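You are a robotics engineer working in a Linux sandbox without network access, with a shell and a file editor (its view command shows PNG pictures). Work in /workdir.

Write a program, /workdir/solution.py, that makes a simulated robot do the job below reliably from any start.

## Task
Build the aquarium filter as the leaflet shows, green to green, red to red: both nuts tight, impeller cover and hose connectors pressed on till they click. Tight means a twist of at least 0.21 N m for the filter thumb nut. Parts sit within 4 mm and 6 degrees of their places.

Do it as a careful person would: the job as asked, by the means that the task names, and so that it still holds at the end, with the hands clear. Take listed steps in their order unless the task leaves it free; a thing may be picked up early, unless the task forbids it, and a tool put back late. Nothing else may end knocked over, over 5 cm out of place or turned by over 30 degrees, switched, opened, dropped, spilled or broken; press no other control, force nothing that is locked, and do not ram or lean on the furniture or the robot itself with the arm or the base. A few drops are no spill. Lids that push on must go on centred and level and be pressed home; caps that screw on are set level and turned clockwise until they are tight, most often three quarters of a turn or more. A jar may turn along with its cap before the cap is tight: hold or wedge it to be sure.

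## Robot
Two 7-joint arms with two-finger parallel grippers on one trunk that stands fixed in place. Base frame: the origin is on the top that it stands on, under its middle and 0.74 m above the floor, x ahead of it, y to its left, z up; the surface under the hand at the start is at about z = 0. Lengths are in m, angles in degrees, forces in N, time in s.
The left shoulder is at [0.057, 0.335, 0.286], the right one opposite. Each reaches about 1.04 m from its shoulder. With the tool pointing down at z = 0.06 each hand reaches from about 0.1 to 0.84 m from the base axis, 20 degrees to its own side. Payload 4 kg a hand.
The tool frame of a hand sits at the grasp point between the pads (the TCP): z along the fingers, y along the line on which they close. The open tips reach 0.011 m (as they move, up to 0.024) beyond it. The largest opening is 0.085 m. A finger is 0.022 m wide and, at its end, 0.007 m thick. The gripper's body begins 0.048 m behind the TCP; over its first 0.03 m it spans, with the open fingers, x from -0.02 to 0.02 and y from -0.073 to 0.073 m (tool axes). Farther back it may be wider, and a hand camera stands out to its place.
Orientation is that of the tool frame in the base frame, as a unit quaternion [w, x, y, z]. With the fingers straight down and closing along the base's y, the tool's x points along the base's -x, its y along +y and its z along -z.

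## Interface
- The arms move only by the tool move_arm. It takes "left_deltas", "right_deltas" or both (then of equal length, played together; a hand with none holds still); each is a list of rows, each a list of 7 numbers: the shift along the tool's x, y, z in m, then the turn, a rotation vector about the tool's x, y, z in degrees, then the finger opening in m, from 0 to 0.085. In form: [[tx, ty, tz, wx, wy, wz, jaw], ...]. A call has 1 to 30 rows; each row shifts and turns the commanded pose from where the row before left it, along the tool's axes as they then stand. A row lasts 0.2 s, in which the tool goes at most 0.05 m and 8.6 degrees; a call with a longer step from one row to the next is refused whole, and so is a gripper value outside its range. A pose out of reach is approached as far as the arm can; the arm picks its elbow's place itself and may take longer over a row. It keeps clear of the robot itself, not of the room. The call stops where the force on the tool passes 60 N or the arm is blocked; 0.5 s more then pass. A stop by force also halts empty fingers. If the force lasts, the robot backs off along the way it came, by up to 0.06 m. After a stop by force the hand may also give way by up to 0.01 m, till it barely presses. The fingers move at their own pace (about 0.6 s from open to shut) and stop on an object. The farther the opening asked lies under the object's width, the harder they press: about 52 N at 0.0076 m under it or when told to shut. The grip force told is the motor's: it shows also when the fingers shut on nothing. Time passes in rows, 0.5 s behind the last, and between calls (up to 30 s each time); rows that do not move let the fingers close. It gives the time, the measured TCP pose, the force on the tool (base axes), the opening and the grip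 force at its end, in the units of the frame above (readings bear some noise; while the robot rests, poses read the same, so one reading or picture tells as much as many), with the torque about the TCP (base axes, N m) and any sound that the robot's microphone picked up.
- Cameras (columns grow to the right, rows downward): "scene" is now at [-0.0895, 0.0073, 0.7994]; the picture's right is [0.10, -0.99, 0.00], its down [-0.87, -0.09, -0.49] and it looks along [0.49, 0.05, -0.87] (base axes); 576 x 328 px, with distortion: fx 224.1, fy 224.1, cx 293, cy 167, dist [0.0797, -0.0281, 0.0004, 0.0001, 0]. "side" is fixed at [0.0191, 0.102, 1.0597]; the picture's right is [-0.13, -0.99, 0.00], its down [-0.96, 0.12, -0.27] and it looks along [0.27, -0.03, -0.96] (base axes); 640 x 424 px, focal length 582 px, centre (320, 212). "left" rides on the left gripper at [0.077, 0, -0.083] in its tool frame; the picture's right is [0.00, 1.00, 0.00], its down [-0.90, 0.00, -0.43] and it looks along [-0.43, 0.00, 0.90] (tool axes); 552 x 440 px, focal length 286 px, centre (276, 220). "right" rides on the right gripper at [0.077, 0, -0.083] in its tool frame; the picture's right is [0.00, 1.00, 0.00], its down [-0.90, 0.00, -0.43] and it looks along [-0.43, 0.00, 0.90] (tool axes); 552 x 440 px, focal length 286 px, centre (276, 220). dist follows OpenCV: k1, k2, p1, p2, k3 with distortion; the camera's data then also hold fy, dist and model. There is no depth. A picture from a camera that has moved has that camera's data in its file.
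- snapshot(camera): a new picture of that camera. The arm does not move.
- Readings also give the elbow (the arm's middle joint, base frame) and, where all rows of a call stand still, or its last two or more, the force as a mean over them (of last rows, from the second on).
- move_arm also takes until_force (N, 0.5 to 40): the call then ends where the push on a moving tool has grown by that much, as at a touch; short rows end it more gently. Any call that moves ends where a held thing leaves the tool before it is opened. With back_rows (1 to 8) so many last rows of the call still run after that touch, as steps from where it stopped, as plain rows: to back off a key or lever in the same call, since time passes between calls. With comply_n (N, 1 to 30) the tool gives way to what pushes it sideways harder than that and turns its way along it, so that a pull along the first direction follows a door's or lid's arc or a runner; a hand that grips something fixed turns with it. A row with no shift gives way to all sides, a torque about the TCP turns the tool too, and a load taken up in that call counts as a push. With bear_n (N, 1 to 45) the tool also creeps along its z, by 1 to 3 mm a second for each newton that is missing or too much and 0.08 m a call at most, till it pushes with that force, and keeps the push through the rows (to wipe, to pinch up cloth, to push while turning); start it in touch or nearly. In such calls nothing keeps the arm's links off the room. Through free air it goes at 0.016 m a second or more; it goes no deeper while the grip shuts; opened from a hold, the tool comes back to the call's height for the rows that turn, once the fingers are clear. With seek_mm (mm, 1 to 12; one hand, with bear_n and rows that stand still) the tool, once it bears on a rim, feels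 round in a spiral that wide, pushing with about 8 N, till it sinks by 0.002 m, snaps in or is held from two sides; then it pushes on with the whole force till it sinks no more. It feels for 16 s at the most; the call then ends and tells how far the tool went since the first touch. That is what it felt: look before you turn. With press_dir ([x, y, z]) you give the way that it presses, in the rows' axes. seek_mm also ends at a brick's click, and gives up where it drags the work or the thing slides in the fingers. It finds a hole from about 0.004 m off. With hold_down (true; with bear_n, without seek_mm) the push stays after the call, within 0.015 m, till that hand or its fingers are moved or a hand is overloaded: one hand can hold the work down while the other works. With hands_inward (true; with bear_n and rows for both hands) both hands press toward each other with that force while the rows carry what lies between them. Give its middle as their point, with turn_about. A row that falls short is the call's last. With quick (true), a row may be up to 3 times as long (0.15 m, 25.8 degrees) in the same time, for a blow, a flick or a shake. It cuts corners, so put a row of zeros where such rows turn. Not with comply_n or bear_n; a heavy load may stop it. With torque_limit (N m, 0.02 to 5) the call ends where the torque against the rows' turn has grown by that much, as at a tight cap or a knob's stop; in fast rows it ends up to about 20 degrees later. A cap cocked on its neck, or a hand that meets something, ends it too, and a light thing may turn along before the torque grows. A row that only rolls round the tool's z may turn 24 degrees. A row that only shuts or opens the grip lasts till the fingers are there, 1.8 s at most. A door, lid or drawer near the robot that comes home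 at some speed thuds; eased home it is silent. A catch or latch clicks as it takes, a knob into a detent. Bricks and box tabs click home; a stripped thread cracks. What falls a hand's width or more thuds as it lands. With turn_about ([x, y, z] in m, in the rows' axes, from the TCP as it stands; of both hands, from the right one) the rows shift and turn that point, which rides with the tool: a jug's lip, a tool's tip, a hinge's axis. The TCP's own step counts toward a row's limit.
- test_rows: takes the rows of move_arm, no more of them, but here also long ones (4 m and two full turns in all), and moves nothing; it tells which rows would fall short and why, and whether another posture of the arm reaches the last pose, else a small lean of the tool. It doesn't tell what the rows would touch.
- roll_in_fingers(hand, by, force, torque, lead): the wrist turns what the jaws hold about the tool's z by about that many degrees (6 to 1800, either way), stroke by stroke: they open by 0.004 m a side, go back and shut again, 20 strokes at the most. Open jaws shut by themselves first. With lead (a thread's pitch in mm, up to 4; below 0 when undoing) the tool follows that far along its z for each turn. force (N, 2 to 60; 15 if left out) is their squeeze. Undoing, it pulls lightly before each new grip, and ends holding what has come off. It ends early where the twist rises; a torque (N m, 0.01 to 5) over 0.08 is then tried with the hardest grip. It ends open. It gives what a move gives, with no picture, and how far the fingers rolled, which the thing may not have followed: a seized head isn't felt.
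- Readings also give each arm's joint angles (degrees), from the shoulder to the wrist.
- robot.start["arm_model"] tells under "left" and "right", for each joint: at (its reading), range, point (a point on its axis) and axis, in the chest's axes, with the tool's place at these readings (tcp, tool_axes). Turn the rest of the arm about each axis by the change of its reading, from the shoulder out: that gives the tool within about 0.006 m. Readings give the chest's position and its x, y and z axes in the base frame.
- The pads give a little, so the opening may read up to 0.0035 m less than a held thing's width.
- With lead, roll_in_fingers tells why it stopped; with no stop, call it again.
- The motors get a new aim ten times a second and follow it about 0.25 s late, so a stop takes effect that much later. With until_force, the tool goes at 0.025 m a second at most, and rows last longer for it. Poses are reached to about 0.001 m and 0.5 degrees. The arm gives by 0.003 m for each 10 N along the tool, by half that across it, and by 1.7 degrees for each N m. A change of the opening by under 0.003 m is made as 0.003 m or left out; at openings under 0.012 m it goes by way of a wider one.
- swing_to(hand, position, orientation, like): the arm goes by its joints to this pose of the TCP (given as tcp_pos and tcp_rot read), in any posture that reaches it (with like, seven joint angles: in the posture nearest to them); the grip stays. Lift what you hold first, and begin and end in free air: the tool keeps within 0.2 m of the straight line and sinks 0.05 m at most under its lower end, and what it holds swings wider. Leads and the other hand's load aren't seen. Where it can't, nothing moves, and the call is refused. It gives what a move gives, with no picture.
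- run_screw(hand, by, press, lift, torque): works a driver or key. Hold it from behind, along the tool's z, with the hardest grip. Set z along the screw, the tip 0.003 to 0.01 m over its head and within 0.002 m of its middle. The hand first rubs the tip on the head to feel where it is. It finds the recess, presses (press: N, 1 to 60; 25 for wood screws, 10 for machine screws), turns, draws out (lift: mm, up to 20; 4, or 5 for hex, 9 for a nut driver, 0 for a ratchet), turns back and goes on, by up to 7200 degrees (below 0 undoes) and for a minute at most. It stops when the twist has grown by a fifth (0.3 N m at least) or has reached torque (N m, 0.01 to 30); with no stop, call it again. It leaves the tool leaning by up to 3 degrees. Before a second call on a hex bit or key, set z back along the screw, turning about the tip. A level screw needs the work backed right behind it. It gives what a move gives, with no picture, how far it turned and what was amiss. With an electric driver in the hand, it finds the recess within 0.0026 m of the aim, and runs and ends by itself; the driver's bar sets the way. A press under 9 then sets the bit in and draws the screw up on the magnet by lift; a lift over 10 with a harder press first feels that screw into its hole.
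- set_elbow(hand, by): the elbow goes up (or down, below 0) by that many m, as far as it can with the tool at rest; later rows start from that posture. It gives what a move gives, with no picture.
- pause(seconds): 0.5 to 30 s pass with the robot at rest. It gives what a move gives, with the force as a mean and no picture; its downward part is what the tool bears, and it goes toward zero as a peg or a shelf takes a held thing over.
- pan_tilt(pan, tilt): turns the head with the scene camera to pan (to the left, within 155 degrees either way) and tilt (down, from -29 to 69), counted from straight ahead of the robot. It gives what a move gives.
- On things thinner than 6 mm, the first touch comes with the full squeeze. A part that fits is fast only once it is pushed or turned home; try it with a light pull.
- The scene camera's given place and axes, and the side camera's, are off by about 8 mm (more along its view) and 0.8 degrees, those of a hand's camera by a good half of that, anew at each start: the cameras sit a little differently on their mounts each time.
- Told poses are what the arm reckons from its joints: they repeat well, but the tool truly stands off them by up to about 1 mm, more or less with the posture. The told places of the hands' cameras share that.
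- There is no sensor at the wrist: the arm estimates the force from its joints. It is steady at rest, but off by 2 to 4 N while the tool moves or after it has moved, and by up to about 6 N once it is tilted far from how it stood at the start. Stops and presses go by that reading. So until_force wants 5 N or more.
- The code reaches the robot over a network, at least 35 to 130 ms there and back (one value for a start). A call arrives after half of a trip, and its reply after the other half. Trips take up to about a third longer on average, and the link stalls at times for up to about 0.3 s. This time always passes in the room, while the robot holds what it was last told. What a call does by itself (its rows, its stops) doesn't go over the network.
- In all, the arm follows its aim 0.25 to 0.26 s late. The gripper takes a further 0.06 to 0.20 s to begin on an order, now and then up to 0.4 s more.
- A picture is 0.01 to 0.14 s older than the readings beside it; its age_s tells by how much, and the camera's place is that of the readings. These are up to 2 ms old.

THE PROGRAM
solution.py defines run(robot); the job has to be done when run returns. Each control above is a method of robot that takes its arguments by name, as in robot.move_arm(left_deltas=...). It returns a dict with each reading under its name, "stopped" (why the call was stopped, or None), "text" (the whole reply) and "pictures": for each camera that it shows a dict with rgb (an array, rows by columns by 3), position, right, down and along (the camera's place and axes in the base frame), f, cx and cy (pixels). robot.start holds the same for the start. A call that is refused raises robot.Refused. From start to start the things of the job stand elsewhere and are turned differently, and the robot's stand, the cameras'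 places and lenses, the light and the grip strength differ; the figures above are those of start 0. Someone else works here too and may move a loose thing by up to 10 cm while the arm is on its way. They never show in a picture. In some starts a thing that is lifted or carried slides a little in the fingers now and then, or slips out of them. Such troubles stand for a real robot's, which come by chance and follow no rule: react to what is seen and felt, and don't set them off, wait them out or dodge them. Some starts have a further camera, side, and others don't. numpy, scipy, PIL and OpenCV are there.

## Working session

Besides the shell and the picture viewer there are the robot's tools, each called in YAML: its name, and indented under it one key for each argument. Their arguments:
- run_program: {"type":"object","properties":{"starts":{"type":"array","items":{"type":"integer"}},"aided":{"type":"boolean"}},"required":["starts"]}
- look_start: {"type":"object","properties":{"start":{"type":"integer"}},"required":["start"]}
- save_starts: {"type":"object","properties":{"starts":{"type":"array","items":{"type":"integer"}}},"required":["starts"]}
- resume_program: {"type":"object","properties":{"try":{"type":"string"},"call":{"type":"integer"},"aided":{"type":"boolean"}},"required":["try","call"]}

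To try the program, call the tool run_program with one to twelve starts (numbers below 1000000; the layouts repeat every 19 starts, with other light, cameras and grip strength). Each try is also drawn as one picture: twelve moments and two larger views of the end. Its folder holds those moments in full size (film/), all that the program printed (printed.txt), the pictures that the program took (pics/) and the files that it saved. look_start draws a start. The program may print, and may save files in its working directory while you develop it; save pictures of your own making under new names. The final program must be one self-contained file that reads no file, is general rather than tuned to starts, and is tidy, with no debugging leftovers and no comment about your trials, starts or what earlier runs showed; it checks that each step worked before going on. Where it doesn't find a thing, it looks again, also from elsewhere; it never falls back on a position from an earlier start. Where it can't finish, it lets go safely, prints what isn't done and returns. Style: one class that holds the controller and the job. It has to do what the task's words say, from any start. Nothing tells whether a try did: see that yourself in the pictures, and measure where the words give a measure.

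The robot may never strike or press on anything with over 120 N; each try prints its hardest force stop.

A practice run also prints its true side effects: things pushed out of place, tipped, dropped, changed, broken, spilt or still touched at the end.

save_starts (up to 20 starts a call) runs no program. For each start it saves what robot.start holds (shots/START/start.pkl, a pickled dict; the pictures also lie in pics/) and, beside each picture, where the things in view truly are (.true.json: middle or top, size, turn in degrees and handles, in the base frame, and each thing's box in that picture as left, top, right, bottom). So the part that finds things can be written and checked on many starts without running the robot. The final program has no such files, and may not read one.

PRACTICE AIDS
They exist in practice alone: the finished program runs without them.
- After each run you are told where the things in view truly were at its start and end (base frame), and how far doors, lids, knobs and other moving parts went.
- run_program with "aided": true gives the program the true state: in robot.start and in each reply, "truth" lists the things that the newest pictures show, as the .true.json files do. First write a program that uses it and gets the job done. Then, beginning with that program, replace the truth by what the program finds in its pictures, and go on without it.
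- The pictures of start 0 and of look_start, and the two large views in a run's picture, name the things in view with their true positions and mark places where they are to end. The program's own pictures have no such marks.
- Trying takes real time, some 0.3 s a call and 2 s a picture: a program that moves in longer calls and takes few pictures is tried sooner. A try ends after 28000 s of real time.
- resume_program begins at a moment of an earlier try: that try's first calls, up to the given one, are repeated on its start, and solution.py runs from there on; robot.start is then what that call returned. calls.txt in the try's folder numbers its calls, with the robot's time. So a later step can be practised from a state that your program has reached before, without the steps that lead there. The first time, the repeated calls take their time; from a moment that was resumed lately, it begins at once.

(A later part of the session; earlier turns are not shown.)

```bash
cd /workdir && cat tools/lg.sh; sed -n '62p;86,200p' runs/017_start84/log.txt | cut -c1-260
```

```text
#!/bin/bash
# lg.sh run from to [width]
awk -v a=$2 -v b=$3 '{ if (match($0,/^   #[0-9]+/)) n=substr($0,5,RLENGTH-4)+0; if (n>=a && n<=b) print }' /workdir/runs/$1/log.txt | grep -v " snap [lr]\| pause " | sed "s/'rows': //; s/'sum': //; s/'jaw': //; s/move_arm //; s/'position': //; s/ M \[[^]]*\]//; s/, 0.0, 0.0, 0.0\]/]/; s/stopped in row/row/; s/the force on the tool changed by as much as was asked/force/; s/   */ /g" | cut -c1-${4:-200}
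stock 31s case [177.2 -155.0 0.0 yaw -108.2 tilt 0.0]; lid [382.7 -266.2 0.0 yaw -78.6 tilt 0.0]; carbon cartridge [412.2 193.9 0.0 yaw 99.0 tilt 0.0]; blue foam [399.2 -50.5 -0.3 yaw 6.2 tilt 0.0]; black foam [114.5 51.7 -0.3 yaw -22.4 tilt 0.0]; stand [241.9
===== impeller #74
pick impeller left lean 0 fits True cost 1.4 cpu 40
   #75 t195 move_arm l {'rows': 2, 'sum': [0.2, 0.2, -63.9, 0.0, 0.0, 0.0], 'jaw': 44.0} -> [171.4, -105.4, 199.7] F [-0.2, -0.4, -0.7] M [-0.01, -0.1, -0.08] gap 43.5 0N   
   #76 t204 swing_to l {'position': [0.403, 0.121, 0.2]} -> [402.5, 121.0, 200.0] F [-0.9, -1.4, 0.7] M [0.1, -0.3, -0.02] gap 43.5 0N   
   #77 t205 move_arm l {'rows': 2, 'sum': [-0.0, 0.0, 70.0, -0.0, -0.0, 0.0], 'jaw': 44.0} -> [402.3, 121.3, 129.9] F [-0.6, 0.4, 1.2] M [-0.17, -0.11, 0.15] gap 43.5 0N   
   #78 t206 pause l {'seconds': 0.5} -> [402.4, 121.2, 130.3] F [-0.7, 0.5, 1.2] M [-0.18, -0.11, 0.16] gap 43.5 0N   
   #79 snap left
track impeller score 0.84 fill 0.97 n 162 (-0.63 -0.36 -0.12 | 0.00 -0.00 -0.31) [402.1 121.8 -0.1 yaw -68.4 tilt 0.0] ERR 0.1 0.8 -0.6 tilt 0/0 
   #80 t208 move_arm l {'rows': 2, 'sum': [0.6, -0.4, 45.1, -0.0, -0.0, 0.3], 'jaw': 44.0} -> [401.6, 122.0, 83.9] F [-0.1, -0.8, 1.2] M [0.07, -0.06, 0.19] gap 43.5 0N   
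   #81 t209 pause l {'seconds': 0.5} -> [401.6, 121.8, 84.5] F [-0.1, -0.8, 1.2] M [0.05, -0.07, 0.18] gap 43.5 0N   
   #82 snap left
track impeller score 0.83 fill 0.97 n 201 (0.43 -0.34 0.07 | 0.00 -0.00 -0.04) [401.9 121.3 -0.1 yaw -68.5 tilt 0.0] ERR -0.1 0.3 -0.6 tilt 0/0 
   #83 t210 move_arm l {'rows': 1, 'sum': [-0.4, -0.3, 2.9, -0.0, -0.0, 0.0], 'jaw': 44.0} -> [402.1, 121.3, 81.7] F [-1.2, 0.0, 1.1] M [-0.1, -0.13, 0.06] gap 43.5 0N   
   #84 t212 move_arm l {'until_force': 8, 'rows': 6, 'sum': [0.0, -0.0, 22.0, 0.0, 0.0, 0.0], 'jaw': 44.0} -> [402.2, 121.5, 59.5] F [0.4, -0.3, 1.8] M [0.0, 0.1, 0.07] gap 43.5 0N   
   #85 t213 move_arm l {'rows': 1, 'sum': [0.0, 0.0, 0.0, 0.0, 0.0, 0.0], 'jaw': 23.5} -> [402.4, 121.4, 59.8] F [0.3, -0.4, 1.9] M [0.01, 0.08, 0.09] gap 25.5 16N   
   #86 t215 move_arm l {'rows': 3, 'sum': [-0.0, 0.0, -30.0, 0.0, 0.0, 0.0], 'jaw': 23.5} -> [401.9, 121.0, 90.1] F [0.8, 0.2, -1.1] M [-0.03, 0.19, -0.24] gap 23.1 0N STOP stopped in row 3 (left hand): the held thing left the tool; the commanded pose is now t
SETBACK #86 stopped in row 3 (left hand): the held thing left the tool; the commanded pose is now the measured one
   #87 t216 pause l {'seconds': 1.0} -> [401.9, 121.0, 90.0] F [0.8, 0.4, -1.2] M [-0.04, 0.17, -0.24] gap 23.1 0N   
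   #88 t219 move_arm l {'rows': 8, 'sum': [-0.4, -0.2, -110.0, 0.0, 0.0, 0.0], 'jaw': 23.5} -> [401.7, 120.5, 199.9] F [-0.3, -0.5, -1.1] M [0.06, -0.03, -0.06] gap 23.1 0N   
   #89 t220 move_arm l {'rows': 1, 'sum': [0.0, 0.0, 0.0, 0.0, 0.0, 0.0], 'jaw': 85.0} -> [401.8, 120.5, 199.6] F [-0.2, -0.6, -0.9] M [0.08, -0.02, -0.07] gap 85.3 0N   
   #90 t235 swing_to l {'position': [0.362, 0.121, 0.32]} -> [362.0, 120.8, 319.9] F [-0.1, -1.2, 0.7] M [0.17, -0.01, 0.03] gap 85.3 0N   
   #91 t236 pause l {'seconds': 0.5} -> [362.0, 120.8, 319.8] F [0.0, -1.1, 0.8] M [0.16, 0.0, 0.02] gap 85.3 0N   
   #92 snap left
   #93 t246 swing_to l {'position': [0.442, 0.121, 0.32]} -> [442.1, 120.9, 319.4] F [-0.5, 0.9, 1.8] M [-0.2, -0.08, -0.04] gap 85.3 0N   
   #94 t247 pause l {'seconds': 0.5} -> [442.1, 120.9, 319.6] F [-0.5, 0.8, 1.7] M [-0.19, -0.07, -0.04] gap 85.3 0N   
   #95 snap left
   #96 t252 swing_to l {'position': [0.402, 0.081, 0.32]} -> [401.1, 80.9, 319.7] F [0.8, 0.2, 0.0] M [0.07, 0.16, -0.07] gap 85.3 0N   
   #97 t254 pause l {'seconds': 0.5} -> [401.3, 80.9, 319.7] F [0.8, 0.4, 0.1] M [0.04, 0.16, -0.07] gap 85.3 0N   
   #98 snap left
   #99 t263 swing_to l {'position': [0.402, 0.161, 0.32]} -> [402.0, 160.6, 320.0] F [-0.8, 0.2, -0.3] M [0.03, -0.12, -0.01] gap 85.3 0N   
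   #100 t264 pause l {'seconds': 0.5} -> [402.0, 160.7, 319.9] F [-0.7, 0.3, -0.3] M [0.01, -0.11, 0.01] gap 85.3 0N   
   #101 snap left
stock 4s impeller [402.7 120.4 0.0 yaw 111.1 tilt 0.0];
pick impeller left lean 0 fits True cost 1.4 cpu 44
   #102 t270 swing_to l {'position': [0.403, 0.12, 0.2]} -> [402.4, 120.4, 200.0] F [-0.3, -0.6, 1.0] M [0.04, 0.12, 0.02] gap 85.3 0N   
   #103 t271 move_arm l {'rows': 2, 'sum': [-0.0, 0.0, 70.0, -0.0, -0.0, 0.0], 'jaw': 44.0} -> [401.8, 120.0, 129.3] F [-1.4, 0.0, 1.3] M [0.01, -0.19, 0.22] gap 44.5 0N   
   #104 t272 pause l {'seconds': 0.5} -> [402.1, 120.2, 130.1] F [-0.9, 0.1, 1.1] M [0.0, -0.1, 0.18] gap 44.5 0N   
   #105 snap left
track impeller score 0.84 fill 0.98 n 162 (-0.50 0.63 -0.14 | 0.00 -0.00 1.87) [403.1 121.1 -0.1 yaw -67.0 tilt 0.0] ERR -0.9 0.1 -0.6 tilt 0/0 
   #106 t274 move_arm l {'rows': 2, 'sum': [0.5, 0.6, 45.1, -0.0, -0.0, -1.9], 'jaw': 44.0} -> [402.7, 121.0, 84.7] F [-0.6, 0.3, 1.5] M [-0.07, -0.08, 0.12] gap 44.5 0N   
   #107 t275 pause l {'seconds': 0.5} -> [402.9, 120.9, 85.1] F [-0.5, 0.1, 1.5] M [-0.04, -0.08, 0.12] gap 44.5 0N   
   #108 snap left
track impeller score 0.79 fill 0.96 n 200 (0.30 -0.56 -0.10 | 0.00 -0.00 0.51) [402.7 120.6 -0.2 yaw -66.5 tilt 0.0] ERR -1.3 -0.4 -0.7 tilt 0/0 
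   #109 t276 move_arm l {'rows': 1, 'sum': [-0.3, -0.6, 3.1, -0.0, -0.0, -0.5], 'jaw': 44.0} -> [402.7, 120.8, 82.0] F [1.1, 0.0, 2.4] M [-0.01, 0.13, 0.07] gap 44.5 0N   
   #110 t278 move_arm l {'until_force': 8, 'rows': 6, 'sum': [0.0, -0.0, 22.0, 0.0, 0.0, 0.0], 'jaw': 44.0} -> [402.7, 120.4, 59.0] F [0.3, 0.3, 2.7] M [0.01, 0.04, 0.07] gap 44.5 0N   
   #111 t279 move_arm l {'rows': 1, 'sum': [0.0, 0.0, 0.0, 0.0, 0.0, 0.0], 'jaw': 23.5} -> [402.5, 120.3, 59.9] F [-0.7, 0.3, 1.6] M [-0.06, -0.11, 0.11] gap 25.5 16N   
   #112 t280 move_arm l {'rows': 3, 'sum': [-0.0, 0.0, -30.0, 0.0, 0.0, 0.0], 'jaw': 23.5} -> [402.7, 120.3, 90.2] F [0.3, 0.3, -0.6] M [-0.07, 0.05, -0.14] gap 25.5 16N   
   #113 t281 pause l {'seconds': 0.5} -> [402.7, 120.3, 89.1] F [0.2, -0.1, -1.0] M [0.01, 0.1, -0.14] gap 25.5 16N   
   #114 snap left
load impeller score 0.80 fill 0.95 n 178 tries 1 change (-0.42 -0.04 0.93 | 0.04 0.24 -0.11) ERR -0.3 -0.1 -1.1 tilt 0/1
   #115 test l 23 left hand would fall short: row 12, 13, 14, 15, 16, 17, 18, 19, 20, 21, 22, 23 (row 12: joint 6, 7 at its end (1 is at the shoulder); short by 0.016 m and 6.0 d
   #116 test l 28 every row is in reach
   #117 t288 move_arm l {'rows': 30, 'sum': [-167.1, -13.4, -80.1, -0.1, -0.2, 105.7], 'jaw': 23.5} -> [300.6, -44.6, 169.7] F [-0.4, 0.3, -0.6] M [-0.03, 0.04, 0.08] gap 25.5 16N   
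   #118 t295 move_arm l {'rows': 27, 'sum': [32.3, 164.5, -30.4, -0.0, -0.4, 105.7], 'jaw': 23.5} -> [198.2, -209.0, 200.9] F [-0.1, -1.2, -0.3] M [0.15, 0.05, -0.01] gap 25.5 16N   
convey True cpu 0.1
   #119 t297 move_arm l {'rows': 2, 'sum': [-0.2, -0.4, 36.6, -0.0, -0.0, -0.0], 'jaw': 23.5} -> [198.7, -209.3, 163.7] F [-0.2, -0.6, 0.8] M [0.05, -0.05, 0.15] gap 25.5 16N   
   #120 t298 pause l {'seconds': 0.5} -> [198.7, -209.3, 163.9] F [-0.3, -0.6, 0.8] M [0.07, -0.05, 0.15] gap 25.5 16N   
   #121 snap left
load impeller score 0.83 fill 0.72 n 177 tries 1 change (-0.15 0.01 -0.09 | -0.20 0.29 -0.18) ERR -0.6 1.1 -1.5 tilt 1/1
track case score 0.76 fill 0.96 n 413 (-0.01 -0.68 -0.62 | 0.00 0.07 -0.04) [206.4 -138.1 -1.0 yaw -97.8 tilt 0.2] ERR -1.4 0.9 -1.0 tilt 0/0 
   #122 t300 move_arm l {'rows': 1, 'sum': [0.4, 0.7, 26.8, 0.2, -0.4, 0.2], 'jaw': 23.5} -> [197.4, -209.6, 137.2] F [-0.7, -0.5, 0.3] M [0.04, -0.17, -0.11] gap 25.5 16N   
   #123 t301 pause l {'seconds': 0.5} -> [197.5, -209.5, 137.2] F [-0.9, -0.4, 0.2] M [0.02, -0.19, -0.12] gap 25.5 16N   
   #124 snap left
load impeller score 0.80 fill 0.66 n 179 tries 1 change (0.28 -0.07 -0.28 | -0.12 -0.08 0.10) ERR -0.5 0.8 -0.9 tilt 0/0
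track case score 0.69 fill 0.95 n 363 (-0.24 0.00 0.21 | -0.01 0.07 0.02) [206.4 -137.9 -0.8 yaw -97.7 tilt 0.2] ERR -1.3 1.1 -0.8 tilt 0/0 
   #125 t303 move_arm l {'rows': 1, 'sum': [-0.3, 0.0, 4.2, 0.1, 0.0, -0.1], 'jaw': 23.5} -> [197.9, -208.6, 132.8] F [-2.3, -1.1, 1.2] M [0.1, -0.35, 0.12] gap 25.5 16N   
   at (-0.10 -0.54 40.46 | 0.09 0.09 0.23)
   #126 t306 move_arm l {'until_force': 6, 'rows': 12, 'sum': [0.1, 0.0, 11.5, 0.0, 0.0, 0.0], 'jaw': 23.5} -> [197.7, -209.0, 121.1] F [-0.6, -0.3, 1.2] M [0.04, -0.06, 0.05] gap 25.5 16N   
   at (-0.52 -0.44 28.76 | 0.09 0.09 0.23)
   #127 t308 move_arm l {'until_force': 9, 'rows': 8, 'sum': [0.2, 0.0, 23.8, 0.0, 0.0, 0.0], 'jaw': 23.5} -> [197.7, -208.9, 96.7] F [-0.6, 0.5, 1.7] M [-0.07, -0.19, 0.09] gap 25.5 16N   
   at (-0.41 -0.52 4.36 | 0.09 0.09 0.23)
   #128 t309 move_arm l {'until_force': 6, 'rows': 3, 'sum': [0.0, 0.0, 2.4, 0.0, 0.0, 0.0], 'jaw': 23.5} -> [197.6, -208.4, 94.5] F [-1.3, -0.5, 1.1] M [0.01, -0.25, 0.11] gap 25.5 16N   
   at (0.07 -0.36 2.16 | 0.09 0.09 0.23)
   TRUTH #129 filter impeller now [0.198, -0.209, 0.054] -97.0 0 was [0.402, 0.121, 0.022]
   #129 t310 move_arm l {'rows': 1, 'sum': [0.0, 0.0, 0.0, 0.0, 0.0, 0.0], 'jaw': 33.0} -> [197.6, -208.4, 94.5] F [-1.4, -0.6, 1.3] M [0.01, -0.26, 0.1] gap 32.6 0N   
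   #130 t311 move_arm l {'rows': 3, 'sum': [-0.2, -0.0, -30.0, 0.0, 0.0, 0.0], 'jaw': 33.0} -> [198.0, -208.3, 125.1] F [-1.5, -1.1, -0.9] M [0.09, -0.11, -0.15] gap 32.6 0N   
   #131 t313 move_arm l {'rows': 1, 'sum': [-0.2, -0.0, -30.0, 0.0, 0.0, 0.0], 'jaw': 85.0} -> [197.4, -208.4, 155.2] F [-1.0, -1.0, 0.0] M [0.13, -0.17, -0.1] gap 85.3 0N   
   #132 t314 pause l {'seconds': 0.5} -> [197.4, -208.4, 155.0] F [-1.0, -1.0, 0.0] M [0.12, -0.17, -0.09] gap 85.3 0N   
   #133 snap left
track case score 0.76 fill 0.97 n 865 (0.18 0.15 0.11 | -0.01 0.06 0.04) [206.6 -138.1 -0.7 yaw -97.7 tilt 0.2] ERR -1.2 0.9 -0.7 tilt 0/0 
confirm impeller  off [ 0.1  0.1 -0.1] leeway 0.007 tilt 0.2 ERR -0.6 0.4 -0.9 tilt 0/0
===== cover #133
pick cover right lean 55 fits False cost 4.2 cpu 50
   #134 t318 move_arm l {'rows': 2, 'sum': [-0.3, -0.1, -44.2, 0.0, 0.0, 0.0], 'jaw': 85.0} -> [197.2, -208.8, 199.2] F [-1.6, -0.2, -1.5] M [0.12, -0.22, -0.08] gap 85.3 0N   
   #135 t328 swing_to l {'position': [0.15, 0.72, 0.42]} -> [149.5, 720.3, 419.7] F [0.4, -0.4, 0.8] M [0.14, -0.01, -0.01] gap 85.3 0N   
   #136 t336 swing_to r {'position': [0.151, -0.344, 0.2]} -> [151.3, -343.5, 200.1] F [0.3, 2.0, 0.4] M [-0.26, -0.02, -0.12] gap 85.3 0N   
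   #137 t337 move_arm r {'rows': 4, 'sum': [-87.5, -0.0, 61.2, -0.0, -0.0, 0.0], 'jaw': 62.0} -> [150.9, -343.2, 92.8] F [0.8, 0.9, -0.8] M [-0.34, 0.16, 0.11] gap 61.9 0N   
   #138 t339 pause r {'seconds': 0.5} -> [151.2, -343.2, 93.2] F [0.7, 0.6, -0.9] M [-0.34, 0.18, 0.1] gap 61.9 0N   
   #139 snap right
track cover score 0.84 fill 0.97 n 138 (0.66 -0.16 0.98 | -0.00 -0.00 0.00) [140.3 -344.1 1.0 yaw 0.0 tilt 0.0] ERR 0.3 -0.1 0.5 tilt 0/0 
   #140 t340 move_arm r {'rows': 2, 'sum': [-36.4, -0.2, 24.7, 0.0, -0.0, 0.0], 'jaw': 62.0} -> [151.6, -343.9, 48.1] F [0.8, 0.6, 1.0] M [-0.2, -0.05, -0.05] gap 61.9 0N   
   #141 t341 pause r {'seconds': 0.5} -> [151.8, -344.1, 48.6] F [1.0, 0.5, 0.7] M [-0.2, 0.02, -0.09] gap 61.9 0N   
   #142 snap right
track cover score 0.88 fill 0.96 n 141 (0.39 0.08 0.19 | -0.01 -0.00 0.00) [140.7 -344.0 1.2 yaw 0.0 tilt 0.0] ERR 0.7 0.0 0.7 tilt 0/0 
   #143 t342 move_arm r {'rows': 1, 'sum': [-2.5, 0.1, 1.3, 0.0, -0.0, 0.0], 'jaw': 62.0} -> [152.3, -344.0, 46.0] F [0.4, 0.5, 0.4] M [-0.1, 0.03, -0.06] gap 61.9 0N   
   #144 t344 move_arm r {'until_force': 8, 'rows': 6, 'sum': [-18.0, 0.0, 12.6, 0.0, 0.0, 0.0], 'jaw': 62.0} -> [152.0, -343.3, 24.1] F [-0.2, 0.0, 0.3] M [-0.19, 0.02, -0.13] gap 61.9 0N   
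   #145 t345 move_arm r {'rows': 1, 'sum': [0.0, 0.0, 0.0, 0.0, 0.0, 0.0], 'jaw': 40.0} -> [151.9, -343.4, 24.3] F [-0.2, 0.0, 0.6] M [-0.18, 0.02, -0.15] gap 44.5 21N   
   #146 t346 move_arm r {'rows': 3, 'sum': [24.6, -0.0, -17.2, 0.0, 0.0, 0.0], 'jaw': 40.0} -> [152.0, -343.6, 54.3] F [1.4, 0.0, 0.0] M [-0.24, 0.1, -0.22] gap 44.5 21N   
   #147 t347 pause r {'seconds': 0.5} -> [152.0, -343.7, 54.1] F [1.4, 0.1, 0.0] M [-0.24, 0.12, -0.2] gap 44.5 21N   
   #148 snap right
load cover score 0.79 fill 0.92 n 138 tries 1 change (-0.06 0.05 0.07 | 0.01 -0.24 0.05) ERR 0.3 0.6 0.5 tilt 0/0
set down [100.0 -170.0 0.0 yaw 180.0 tilt 0.0]
   #149 test r 27 right hand would fall short: row 18, 19, 20, 21, 22, 23, 24, 25, 26, 27 (row 18: joint 4, 7 at its end (1 is at the shoulder); short by 0.009 m and 3.0 degrees;
convey False cpu 0.1
   #150 t350 move_arm r {'rows': 5, 'sum': [119.3, -0.0, -83.5, 0.0, 0.0, 0.0], 'jaw': 40.0} -> [152.4, -343.8, 200.8] F [0.9, 1.0, -0.9] M [-0.3, 0.31, -0.05] gap 44.5 21N   
   #151 t350 move_arm r {'rows': 2, 'sum': [32.8, -0.0, -22.9, 0.0, 0.0, 0.0], 'jaw': 40.0} -> [151.9, -343.3, 240.2] F [0.1, 1.1, 0.8] M [-0.22, -0.28, -0.11] gap 44.5 22N   
   #152 t352 move_arm r {'rows': 2, 'sum': [32.8, -0.0, -22.9, 0.0, 0.0, 0.0], 'jaw': 40.0} -> [152.0, -344.1, 280.5] F [-0.2, 0.8, 0.0] M [-0.06, 0.05, 0.0] gap 44.5 21N   
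   #153 t353 move_arm r {'rows': 2, 'sum': [32.8, -0.0, -22.9, 0.0, 0.0, 0.0], 'jaw': 40.0} -> [152.3, -344.1, 320.8] F [1.2, 0.7, 0.9] M [-0.18, 0.12, -0.15] gap 44.5 21N   
   #154 t354 move_arm r {'rows': 2, 'sum': [32.8, -0.0, -22.9, 0.0, 0.0, 0.0], 'jaw': 40.0} -> [152.5, -344.1, 360.1] F [1.4, 0.1, -0.1] M [-0.15, 0.11, 0.0] gap 44.5 21N   
vault False LOADED
vault False LOADED
SETBACK #154 the right hand finds no way
   #155 t355 pause r {'seconds': 1.0} -> [152.5, -344.0, 360.1] F [1.5, 0.3, 0.0] M [-0.18, 0.1, 0.02] gap 44.5 21N   
set down [100.0 -170.0 0.0 yaw 180.0 tilt 0.0]
   #156 test r 27 right hand would fall short: row 18, 19, 20, 21, 22, 23, 24, 25, 26, 27 (row 18: joint 4, 7 at its end (1 is at the shoulder); short by 0.009 m and 3.0 degrees;
```

View /workdir/runs/017_start84/film.png

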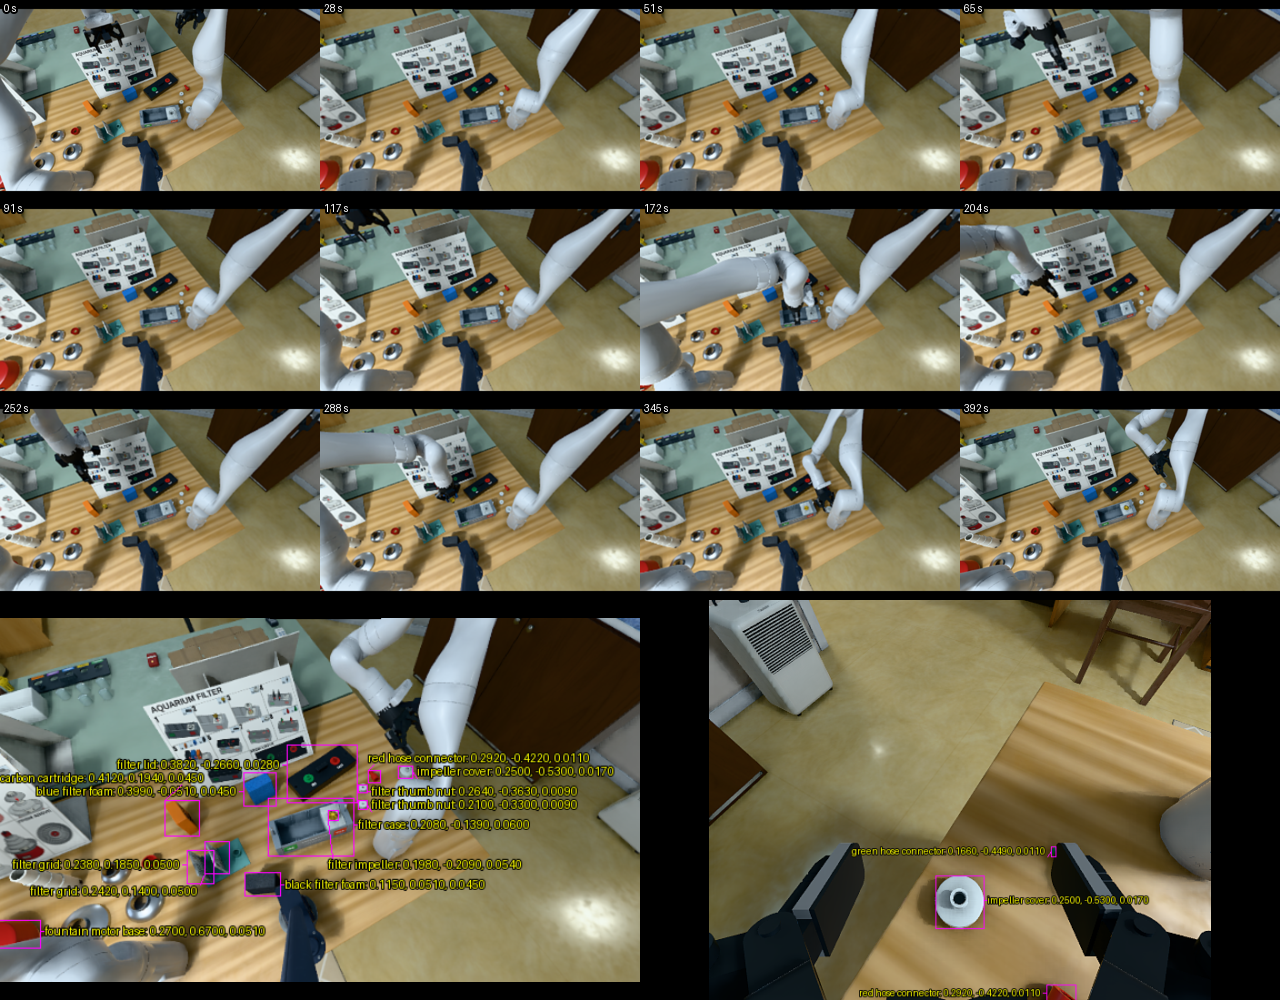

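```bash
cd /workdir && cat tools/show.py; ls runs/017_start87 runs/017_start87/pics | head -40; sed -n '3,62p' runs/017_start87/log.txt | grep -v "pause\|snap" | cut -c1-700; cat src/d_find.py
```

```text
from lib import *
def folder(run): return sorted(glob.glob(f'/workdir/runs/{run}*'))[-1]
def load(run): return pickle.load(open(folder(run)+'/state.pkl','rb'))
def views(run):
    V=[]
    for f in sorted(glob.glob(folder(run)+'/views[0-9]*.pkl')):
        for d in pickle.load(open(f,'rb')):
            v=Record(**d); v.image=cv2.imdecode(v.image,1).astype(np.float32); v.hiders=[(gripper(v.gap),v.tool)]; V.append(v)
    return V
def overlay(v,scale=1.7,crop=None,notes=None):
    items=v.notes if notes is None else notes
    im=np.clip(v.image[...,::-1],0,255)/255.; im=(255*im**(1/1.3)).astype(np.uint8)
    x0,y0,x1,y1=crop or (0,0,552,440)
    im=cv2.warpAffine(im,np.array([[scale,0,-x0*scale],[0,scale,-y0*scale]],float),(int((x1-x0)*scale),int((y1-y0)*scale)),flags=cv2.INTER_CUBIC)
    for k,(form,frame) in enumerate(items):
        p=probe(form,frame,Record(**{**vars(v),'hiders':v.hiders+[o for j,o in enumerate(items) if j!=k and o[0] is not form]}),2)
        if p is None: continue
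        for q,w in zip(p.pixels,(p.weight*(np.abs(p.offset)<0.8)).max(1)): cv2.circle(im,tuple(np.rint((q-[x0,y0])*scale*16).astype(int)),14,(0,255,0) if w>0.4 else (255,0,255),-1,cv2.LINE_AA,4)
    return im
if __name__=='__main__':
    ims=[];labels=[]; run=sys.argv[1]; V=views(run); sc=float(sys.argv[3]); crop=eval(os.environ.get('CROP','None'))
    for a in sys.argv[4:]:
        if 'start' in a: run=a; V=views(run); continue
        n=int(a); v=min(V,key=lambda v:abs(v.n-abs(n))); ims.append(overlay(v,sc,crop,[] if n<0 else None)); labels.append(f'{run[4:]} #{v.n}')
    montage(ims,int(sys.argv[2]),'/workdir/view/a.png',1,labels)
runs/017_start87:
calls.txt
film
film.png
log.txt
pics
printed.txt
solution.py
state.pkl
views0006.pkl
views0037.pkl
views0073.pkl
views0131.pkl
views0187.pkl
views0218.pkl
views0252.pkl
views0283.pkl
views0317.pkl
views0348.pkl
views0383.pkl
views0417.pkl
views0448.pkl
views0482.pkl
views0513.pkl
views0547.pkl
views0578.pkl
views0612.pkl

runs/017_start87/pics:
000_left.json
000_left.png
000_right.json
000_right.png
000_scene.json
000_scene.png
000_side.json
000_side.png
008_right.json
008_right.png
012_right.json
===== survey #2
   #3 t10 swing_to l {'position': [0.15, 0.72, 0.42]} -> [150.1, 719.9, 420.3] F [1.7, 0.9, 0.5] M [-0.05, 0.28, -0.01] gap 85.3 0N   
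   #4 t21 swing_to r {'position': [0.25, -0.65, 0.42]} -> [250.3, -650.1, 420.0] F [2.3, 1.8, -1.4] M [-0.15, 0.36, -0.08] gap 85.3 0N   
   #7 t27 swing_to r {'position': [0.35, -0.7, 0.42]} -> [350.0, -700.3, 420.3] F [1.3, 0.5, -2.3] M [-0.08, 0.24, -0.04] gap 85.3 0N   
   #10 t35 swing_to r {'position': [0.3, -0.45, 0.42]} -> [300.1, -450.0, 420.2] F [-0.2, 0.0, -0.6] M [0.06, -0.12, 0.14] gap 85.3 0N   
   #13 t45 swing_to r {'position': [0.3, -0.38, 0.42]} -> [299.6, -379.8, 419.7] F [1.9, 0.0, 0.5] M [-0.02, 0.29, 0.27] gap 85.3 0N   
   #16 t49 swing_to r {'position': [0.55, -0.45, 0.42]} -> [549.7, -450.1, 419.8] F [-0.5, -0.6, 1.6] M [-0.01, 0.02, 0.26] gap 85.3 0N   
   #19 t53 swing_to r {'position': [0.55, -0.12, 0.42]} -> [549.7, -119.0, 420.0] F [2.4, -1.6, -1.7] M [0.29, 0.2, 0.1] gap 85.3 0N   
   #22 t57 swing_to r {'position': [0.25, -0.12, 0.42]} -> [249.8, -119.6, 420.2] F [1.8, 1.8, -0.3] M [-0.07, 0.45, 0.25] gap 85.3 0N   
   #25 t63 swing_to r {'position': [0.35, 0.0, 0.42]} -> [349.9, 0.2, 419.7] F [0.7, -1.2, 0.0] M [0.17, 0.02, 0.11] gap 85.3 0N   
   #28 t70 swing_to r {'position': [0.25, -0.12, 0.42]} -> [249.6, -120.1, 419.4] F [2.3, 1.7, -0.7] M [-0.07, 0.53, 0.07] gap 85.3 0N   
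calib 0.96 (-6.89 1.63 4.87 | 0.03 -0.01 0.20) [1.27 1.28 1.23]
   #31 t78 swing_to r {'position': [0.15, -0.72, 0.42]} -> [149.5, -720.2, 419.6] F [3.2, 2.5, -2.1] M [-0.18, 0.72, 0.28] gap 85.3 0N   
   #32 t82 swing_to l {'position': [0.25, 0.65, 0.42]} -> [250.3, 649.6, 420.1] F [0.1, 1.6, -0.1] M [-0.16, 0.06, 0.04] gap 85.3 0N   
   #35 t89 swing_to l {'position': [0.35, 0.7, 0.42]} -> [349.7, 700.1, 419.9] F [0.0, 1.2, -0.2] M [-0.16, -0.04, 0.07] gap 85.3 0N   
   #38 t96 swing_to l {'position': [0.3, 0.45, 0.42]} -> [300.1, 450.0, 419.9] F [0.7, 1.2, 0.8] M [-0.12, 0.26, -0.03] gap 85.3 0N   
   #41 t106 swing_to l {'position': [0.3, 0.38, 0.42]} -> [300.3, 380.0, 420.0] F [0.5, 1.1, -0.2] M [-0.1, 0.2, -0.05] gap 85.3 0N   
   #44 t110 swing_to l {'position': [0.55, 0.45, 0.42]} -> [550.5, 450.4, 419.8] F [-0.2, 0.5, 0.6] M [-0.19, -0.03, 0.13] gap 85.3 0N   
   #47 t114 swing_to l {'position': [0.55, 0.12, 0.42]} -> [550.0, 119.4, 420.1] F [0.8, 0.5, 0.1] M [-0.05, 0.29, 0.08] gap 85.3 0N   
   #50 t118 swing_to l {'position': [0.25, 0.12, 0.42]} -> [249.5, 120.1, 419.9] F [1.3, 0.4, 0.2] M [0.01, 0.19, 0.14] gap 85.3 0N   
   #53 t124 swing_to l {'position': [0.35, -0.0, 0.42]} -> [350.3, 0.2, 419.5] F [0.1, 0.2, -0.4] M [-0.04, 0.03, 0.06] gap 85.3 0N   
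   #56 t131 swing_to l {'position': [0.25, 0.12, 0.42]} -> [249.9, 120.1, 420.0] F [0.5, 0.2, 0.0] M [0.02, -0.08, 0.11] gap 85.3 0N   
calib 0.94 (0.62 -6.13 -10.61 | 0.05 -0.37 -0.03) [1.16 1.12 1.01]
stock 32s case [224.9 -45.3 0.0 yaw -92.7 tilt 0.1]; lid [367.8 -108.8 0.0 yaw 101.6 tilt 0.0]; carbon cartridge [87.7 -108.1 0.0 yaw 165.3 tilt 0.0]; blue foam LOST; black foam [463.5 295.2 -0.3 yaw 113.0 tilt 0.0]; stand LOST; grid LOST; grid LOST; cover [233.0 -345.9 0.0 yaw -90.0 tilt 0.0]; nut [106.9 -184.1 0.0 yaw -0.0 tilt 0.0]; nut [203.0 -251.0 0.0 yaw -0.0 tilt 0.0]; impeller [76.3 -26.6 0.0 yaw 108.4 tilt 0.0]; red connector [23.4 -182.5 15.8 yaw 90.3 tilt 100.0]; green connector [116.7 -386.8 15.8 yaw 153.0 tilt 100.3];


# ---------------------------------------------------------------- finding things by their colours

def table_balance(images):
    """Gains that bring the table, which fills most of the pictures, to its usual colour."""
    pixels = np.concatenate([image[::4, ::4].reshape(-1, 3) for image in images])
    hue, strength, value = cv2.cvtColor(pixels[None] / 255, cv2.COLOR_RGB2HSV)[0].T
    return WOOD_COLOUR / np.median(pixels[(abs(hue - 35) < 12) & (abs(strength - 0.55) < 0.25) & (value > 0.25)], 0)


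def colours_in(image):
    """The class of each pixel of a balanced picture."""
    hue, strength, value = cv2.split(cv2.cvtColor(cv2.GaussianBlur(image, (0, 0), 0.6) / 255, cv2.COLOR_RGB2HSV))
    table = np.quantile(np.r_[hue[(abs(hue - 36) < 12) & (strength > 0.35) & (value > 0.3)], [35] * 500], 0.3)
    vivid = strength + 0.42 * value
    rules = ((DARK, value < 0.2),
             (BLUE, (abs(hue - 212) < 17) & (strength > 0.55) & (strength * value > 0.22)),
             (GREEN, (abs(hue - 122) < 30) & (strength > 0.4)),
             (TEAL, (abs(hue - 168) < 20) & (strength > 0.2)),
             (RED, (abs(hue - 188) > 175) & (strength > 0.4)),
             (ORANGE, (strength > 0.5) & (hue < np.where(vivid > 1.1, 33, 26))),
             (YELLOW, (hue > table + 5) & (hue < 65) & (vivid > 0.93)),
             (WOOD, (abs(hue - 40) < 20) & (strength > np.maximum(0.3, 0.8 - value / 2))),
             (DARK, value < 0.37))
    return np.select([rule for _, rule in rules], [colour for colour, _ in rules], PALE).astype(np.uint16)


def silhouette(view, form, frame):
    """Which pixels a posed shape covers."""
    mask = np.zeros(view.image.shape[:2], np.uint8)
    for solid in form.solids:
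        points = carry(frame, outline(solid, 0.01)[:, 0] if solid.radii is not None else corners(solid))
        if (carry(inverse(view.frame), points)[:, 2] > 0.005).all():
            cv2.fillConvexPoly(mask, cv2.convexHull(np.rint(project(view, points)).astype(np.int32)), 1)
    return mask


def grown(mask, pixels):
    return cv2.dilate(mask.astype(np.uint8), np.ones((2 * pixels + 1,) * 2, np.uint8)) > 0


def level_map(view, values, height):
    """What a picture shows of a level plane, on the grid of the table's map; zero where it shows nothing."""
    plane = np.array([[CELL, 0, MAP_CORNER[0]], [0, CELL, MAP_CORNER[1]], [0, 0, height], [0, 0, 1]])
    lens = np.array([[view.focal, 0, view.centre[0]], [0, view.focal, view.centre[1]], [0, 0, 1]])
    homography = lens @ (inverse(view.frame) @ plane)[:3]
    ahead = np.add.outer(np.arange(MAP_SIZE[1]) * homography[2, 1], np.arange(MAP_SIZE[0]) * homography[2, 0])
    flags = cv2.INTER_NEAREST | cv2.WARP_INVERSE_MAP
    return cv2.warpPerspective(values, homography, MAP_SIZE, flags=flags) * (ahead + homography[2, 2] > 0)


def count_views(views, colours, height):
    """For each cell of a level plane, how many views show one of the colours there, and how many show it at all."""
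    shown = np.array([level_map(view, view.colours, height) for view in views])
    return ((shown & colours) > 0).sum(0), (shown > KNOWN).sum(0)


def guesses(sort, rest, views):
    """Poses at which cuts through a resting part lie on its colours while the space round them does not."""
    reach, cuts = round(sort.size / CELL) + 4, []
    for colours, points in sort.marks:
        points = carry(rest, points)
        for height in np.quantile(points[:, 2], (0.15, 0.85)):
            cut = np.zeros((2 * reach + 1,) * 2, np.float32)
            near = np.rint(16 * (points[np.abs(points[:, 2] - height) < 0.006, :2] / CELL + reach))
            cv2.fillConvexPoly(cut, cv2.convexHull(near.astype(np.int32)), 1, shift=4)
            around = grown(cut, 3) & ~grown(cut, 1)
            hits, seen = count_views(views, colours, height)
            cuts.append((np.float32(hits / (seen + 0.5)), np.float32(cut / cut.sum() - 0.7 * around / around.sum())))
    yaws = range(0, 360, 10 if reach < 20 else 6)
    turns = [cv2.getRotationMatrix2D((reach, reach), -yaw, 1) for yaw in yaws]
    scores = np.array([sum(cv2.filter2D(votes, -1, cv2.warpAffine(cut, turned, cut.shape)) for votes, cut in cuts)
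                       for turned in turns]) / len(cuts)
    best = scores.max(0)
    peaks = np.argwhere((best == cv2.dilate(best, np.ones((7, 7)))) & (best > 0.2))
    for row, column in sorted(peaks, key=lambda peak: -best[tuple(peak)])[:6]:
        place = pose(*MAP_CORNER + CELL * np.array([column, row])) @ turn(Z, yaws[scores[:, row, column].argmax()])
        yield best[row, column], place @ rest
        if len(sort.twins) == 1 or sort.round and abs(rest[2, 2]) < 0.9:
            yield best[row, column], place @ turn(Z, 180) @ rest


def colours_at(view, points):
    """The colours that a view shows at points; zero where they are out of sight."""
    pixels = project(view, points)[None].astype(np.float32)
    return cv2.remap(view.colours, pixels, None, cv2.INTER_NEAREST)[0] * visible(view, points)


def views_on(sort, frame, views):
    """The views that show a posed part best, and the largest share of it that any of them shows."""
    points = carry(frame, sort.skin[::1 + len(sort.skin) // 40])
    shares = np.array([(colours_at(view, points) > KNOWN).mean() for view in views])
    worth = shares / [np.linalg.norm(view.frame[:3, 3] - frame[:3, 3]) for view in views]
    return [views[k] for k in np.argsort(-worth)[:5] if worth[k] >= 0.3 * worth.max()], shares.max()


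def fill(sort, frame, views):
    """Share of a posed part and of its marks that the views show in the right colours."""
    shares = []
    for colours, points in sort.marks:
        inner = carry(frame, 0.8 * points[::1 + len(points) // 150] + 0.2 * points.mean(0))
        shown = np.concatenate([colours_at(view, inner) for view in views])
        shaded = colours | DARK if colours & PALE else colours
        shares.append((((shown & shaded) > 0).sum() + 3) / ((shown > KNOWN).sum() + 4))
    return np.mean(shares)


def match(sort, frame, views, freedom, reach=12):
    """Fits a part near a pose on the views that show it best, and tells whether it is there."""
    views = views_on(sort, frame, views)[0]
    found = fit(sort.form, frame, views, freedom, reach)
    found.fill = fill(sort, found.frame, views)
    found.there = found.score > 0.42 and found.fill > 0.5
    found.worth = found.score + found.fill / 2
    return found


def play(sort, frame, shift, lift=0.0):
    """Freedom of a part to shift, to turn by as much as moves its outline that far, and to lean unless it stands flat."""
    spin = 0 if sort.round and abs(frame[2, 2]) > 0.9 else math.degrees(shift / sort.size)
    return loose(frame, shift, spin, lift, 0.05 if frame[2, 2] > 0.9 and frame[2, 3] < 0.003 else 1.5)


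def best_of(matches):
    return max((found for found in matches if found.there), key=lambda found: found.worth, default=None)


def halo(sort, frame, views):
    """Share of the space round a posed part that the views show in the part's colours."""
    masks = [silhouette(view, sort.form, frame) for view in views]
    around = np.concatenate([view.colours[grown(mask, 6) & ~grown(mask, 2)] for view, mask in zip(views, masks)])
    return ((around & sort.colours) > 0).sum() / ((around > 0).sum() + 1)


def hunt(sort, views, likely=()):
    """Looks for a part at the likely poses, and then all over the views in any way that it can lie."""
    def shown(frames):
        matches = [match(sort, frame, views, play(sort, frame, 0.004), 8) for frame in frames]
        return [found for found in matches if found.there and views_on(sort, found.frame, views)[1] > 0.15]

    found = best_of(shown(likely))
    if found and found.score > 0.55:
        return found
    ranked = sorted(((2 * score + fill(sort, frame, views_on(sort, frame, views)[0]), frame)
                     for rest in sort.rests for score, frame in guesses(sort, rest, views)), key=lambda guess: -guess[0])
    others = [other for other in shown(frame for _, frame in ranked[:10])
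              if halo(sort, other.frame, views_on(sort, other.frame, views)[0]) < 0.45]
    return best_of(others + [found] if found else others)


def blank_out(view, balls):
    """Marks what the balls cover in a view as not shown."""
    local = carry(inverse(view.frame), balls[:, :3])
    for pixel, place, radius in zip(project(view, balls[:, :3]), local, balls[:, 3]):
        if place[2] > 0.12:
            size = view.focal * radius * np.linalg.norm(place) / place[2] ** 2
            cv2.circle(view.colours, np.rint(pixel).astype(int).tolist(), round(size), 0, -1)


def wipe(views, sort, frame):
    """Marks a part as known in the views, so that it is not found again."""
    for view in views:
        view.colours[grown(silhouette(view, sort.form, frame), 2) & (view.colours > 0)] = KNOWN
        view.hiders.append((sort.form, frame))


def leftovers(views):
    """Balls on the surface of all else that stands on the table ahead of the robot and shows in the views."""
    heights, solid = np.arange(0.008, 0.3, 2 * CELL), []
    support = np.broadcast_to(MAP_CORNER[0] + CELL * np.arange(MAP_SIZE[0]) > 0, MAP_SIZE[::-1])
    for level, height in enumerate(heights):
        wood, seen = count_views(views, WOOD | YELLOW, height)
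        free = wood + (height > 0.04) * count_views(views, KNOWN, height)[0]
        filled = (seen - wood >= 2) & (free <= 0.25 * (seen - wood))
        solid.append(support & (cv2.morphologyEx(np.uint8(filled), cv2.MORPH_OPEN, np.ones((3, 3))) > 0))
        support = grown(solid[-1], level % 2)
    solid = np.array(solid)[:, ::2, ::2]
    level, row, column = np.nonzero(solid & ~ndimage.binary_erosion(solid, border_value=1))
    return np.c_[MAP_CORNER + 2 * CELL * np.c_[column, row], heights[level], np.full(len(level), 1.5 * CELL)]


def table_spots(views, feet):
    """Places that are surely on the table: among its things, or close by them where the views show bare wood."""
    hull = cv2.convexHull(np.float32(feet)[:, :2].copy())
    wood, seen = count_views(views, WOOD, 0)
    bare = cv2.blur(np.float32(wood > 0.5 * seen + 0.5), (31, 31))
    places = itertools.product(np.arange(0.1, 0.6, 0.03), np.arange(-0.8, 0.8, 0.03))
    return np.array([place for place in places
                     if cv2.pointPolygonTest(hull, place, True) > (-0.13 if bare[map_cells(np.array(place))] > 0.9 else 0)])
```

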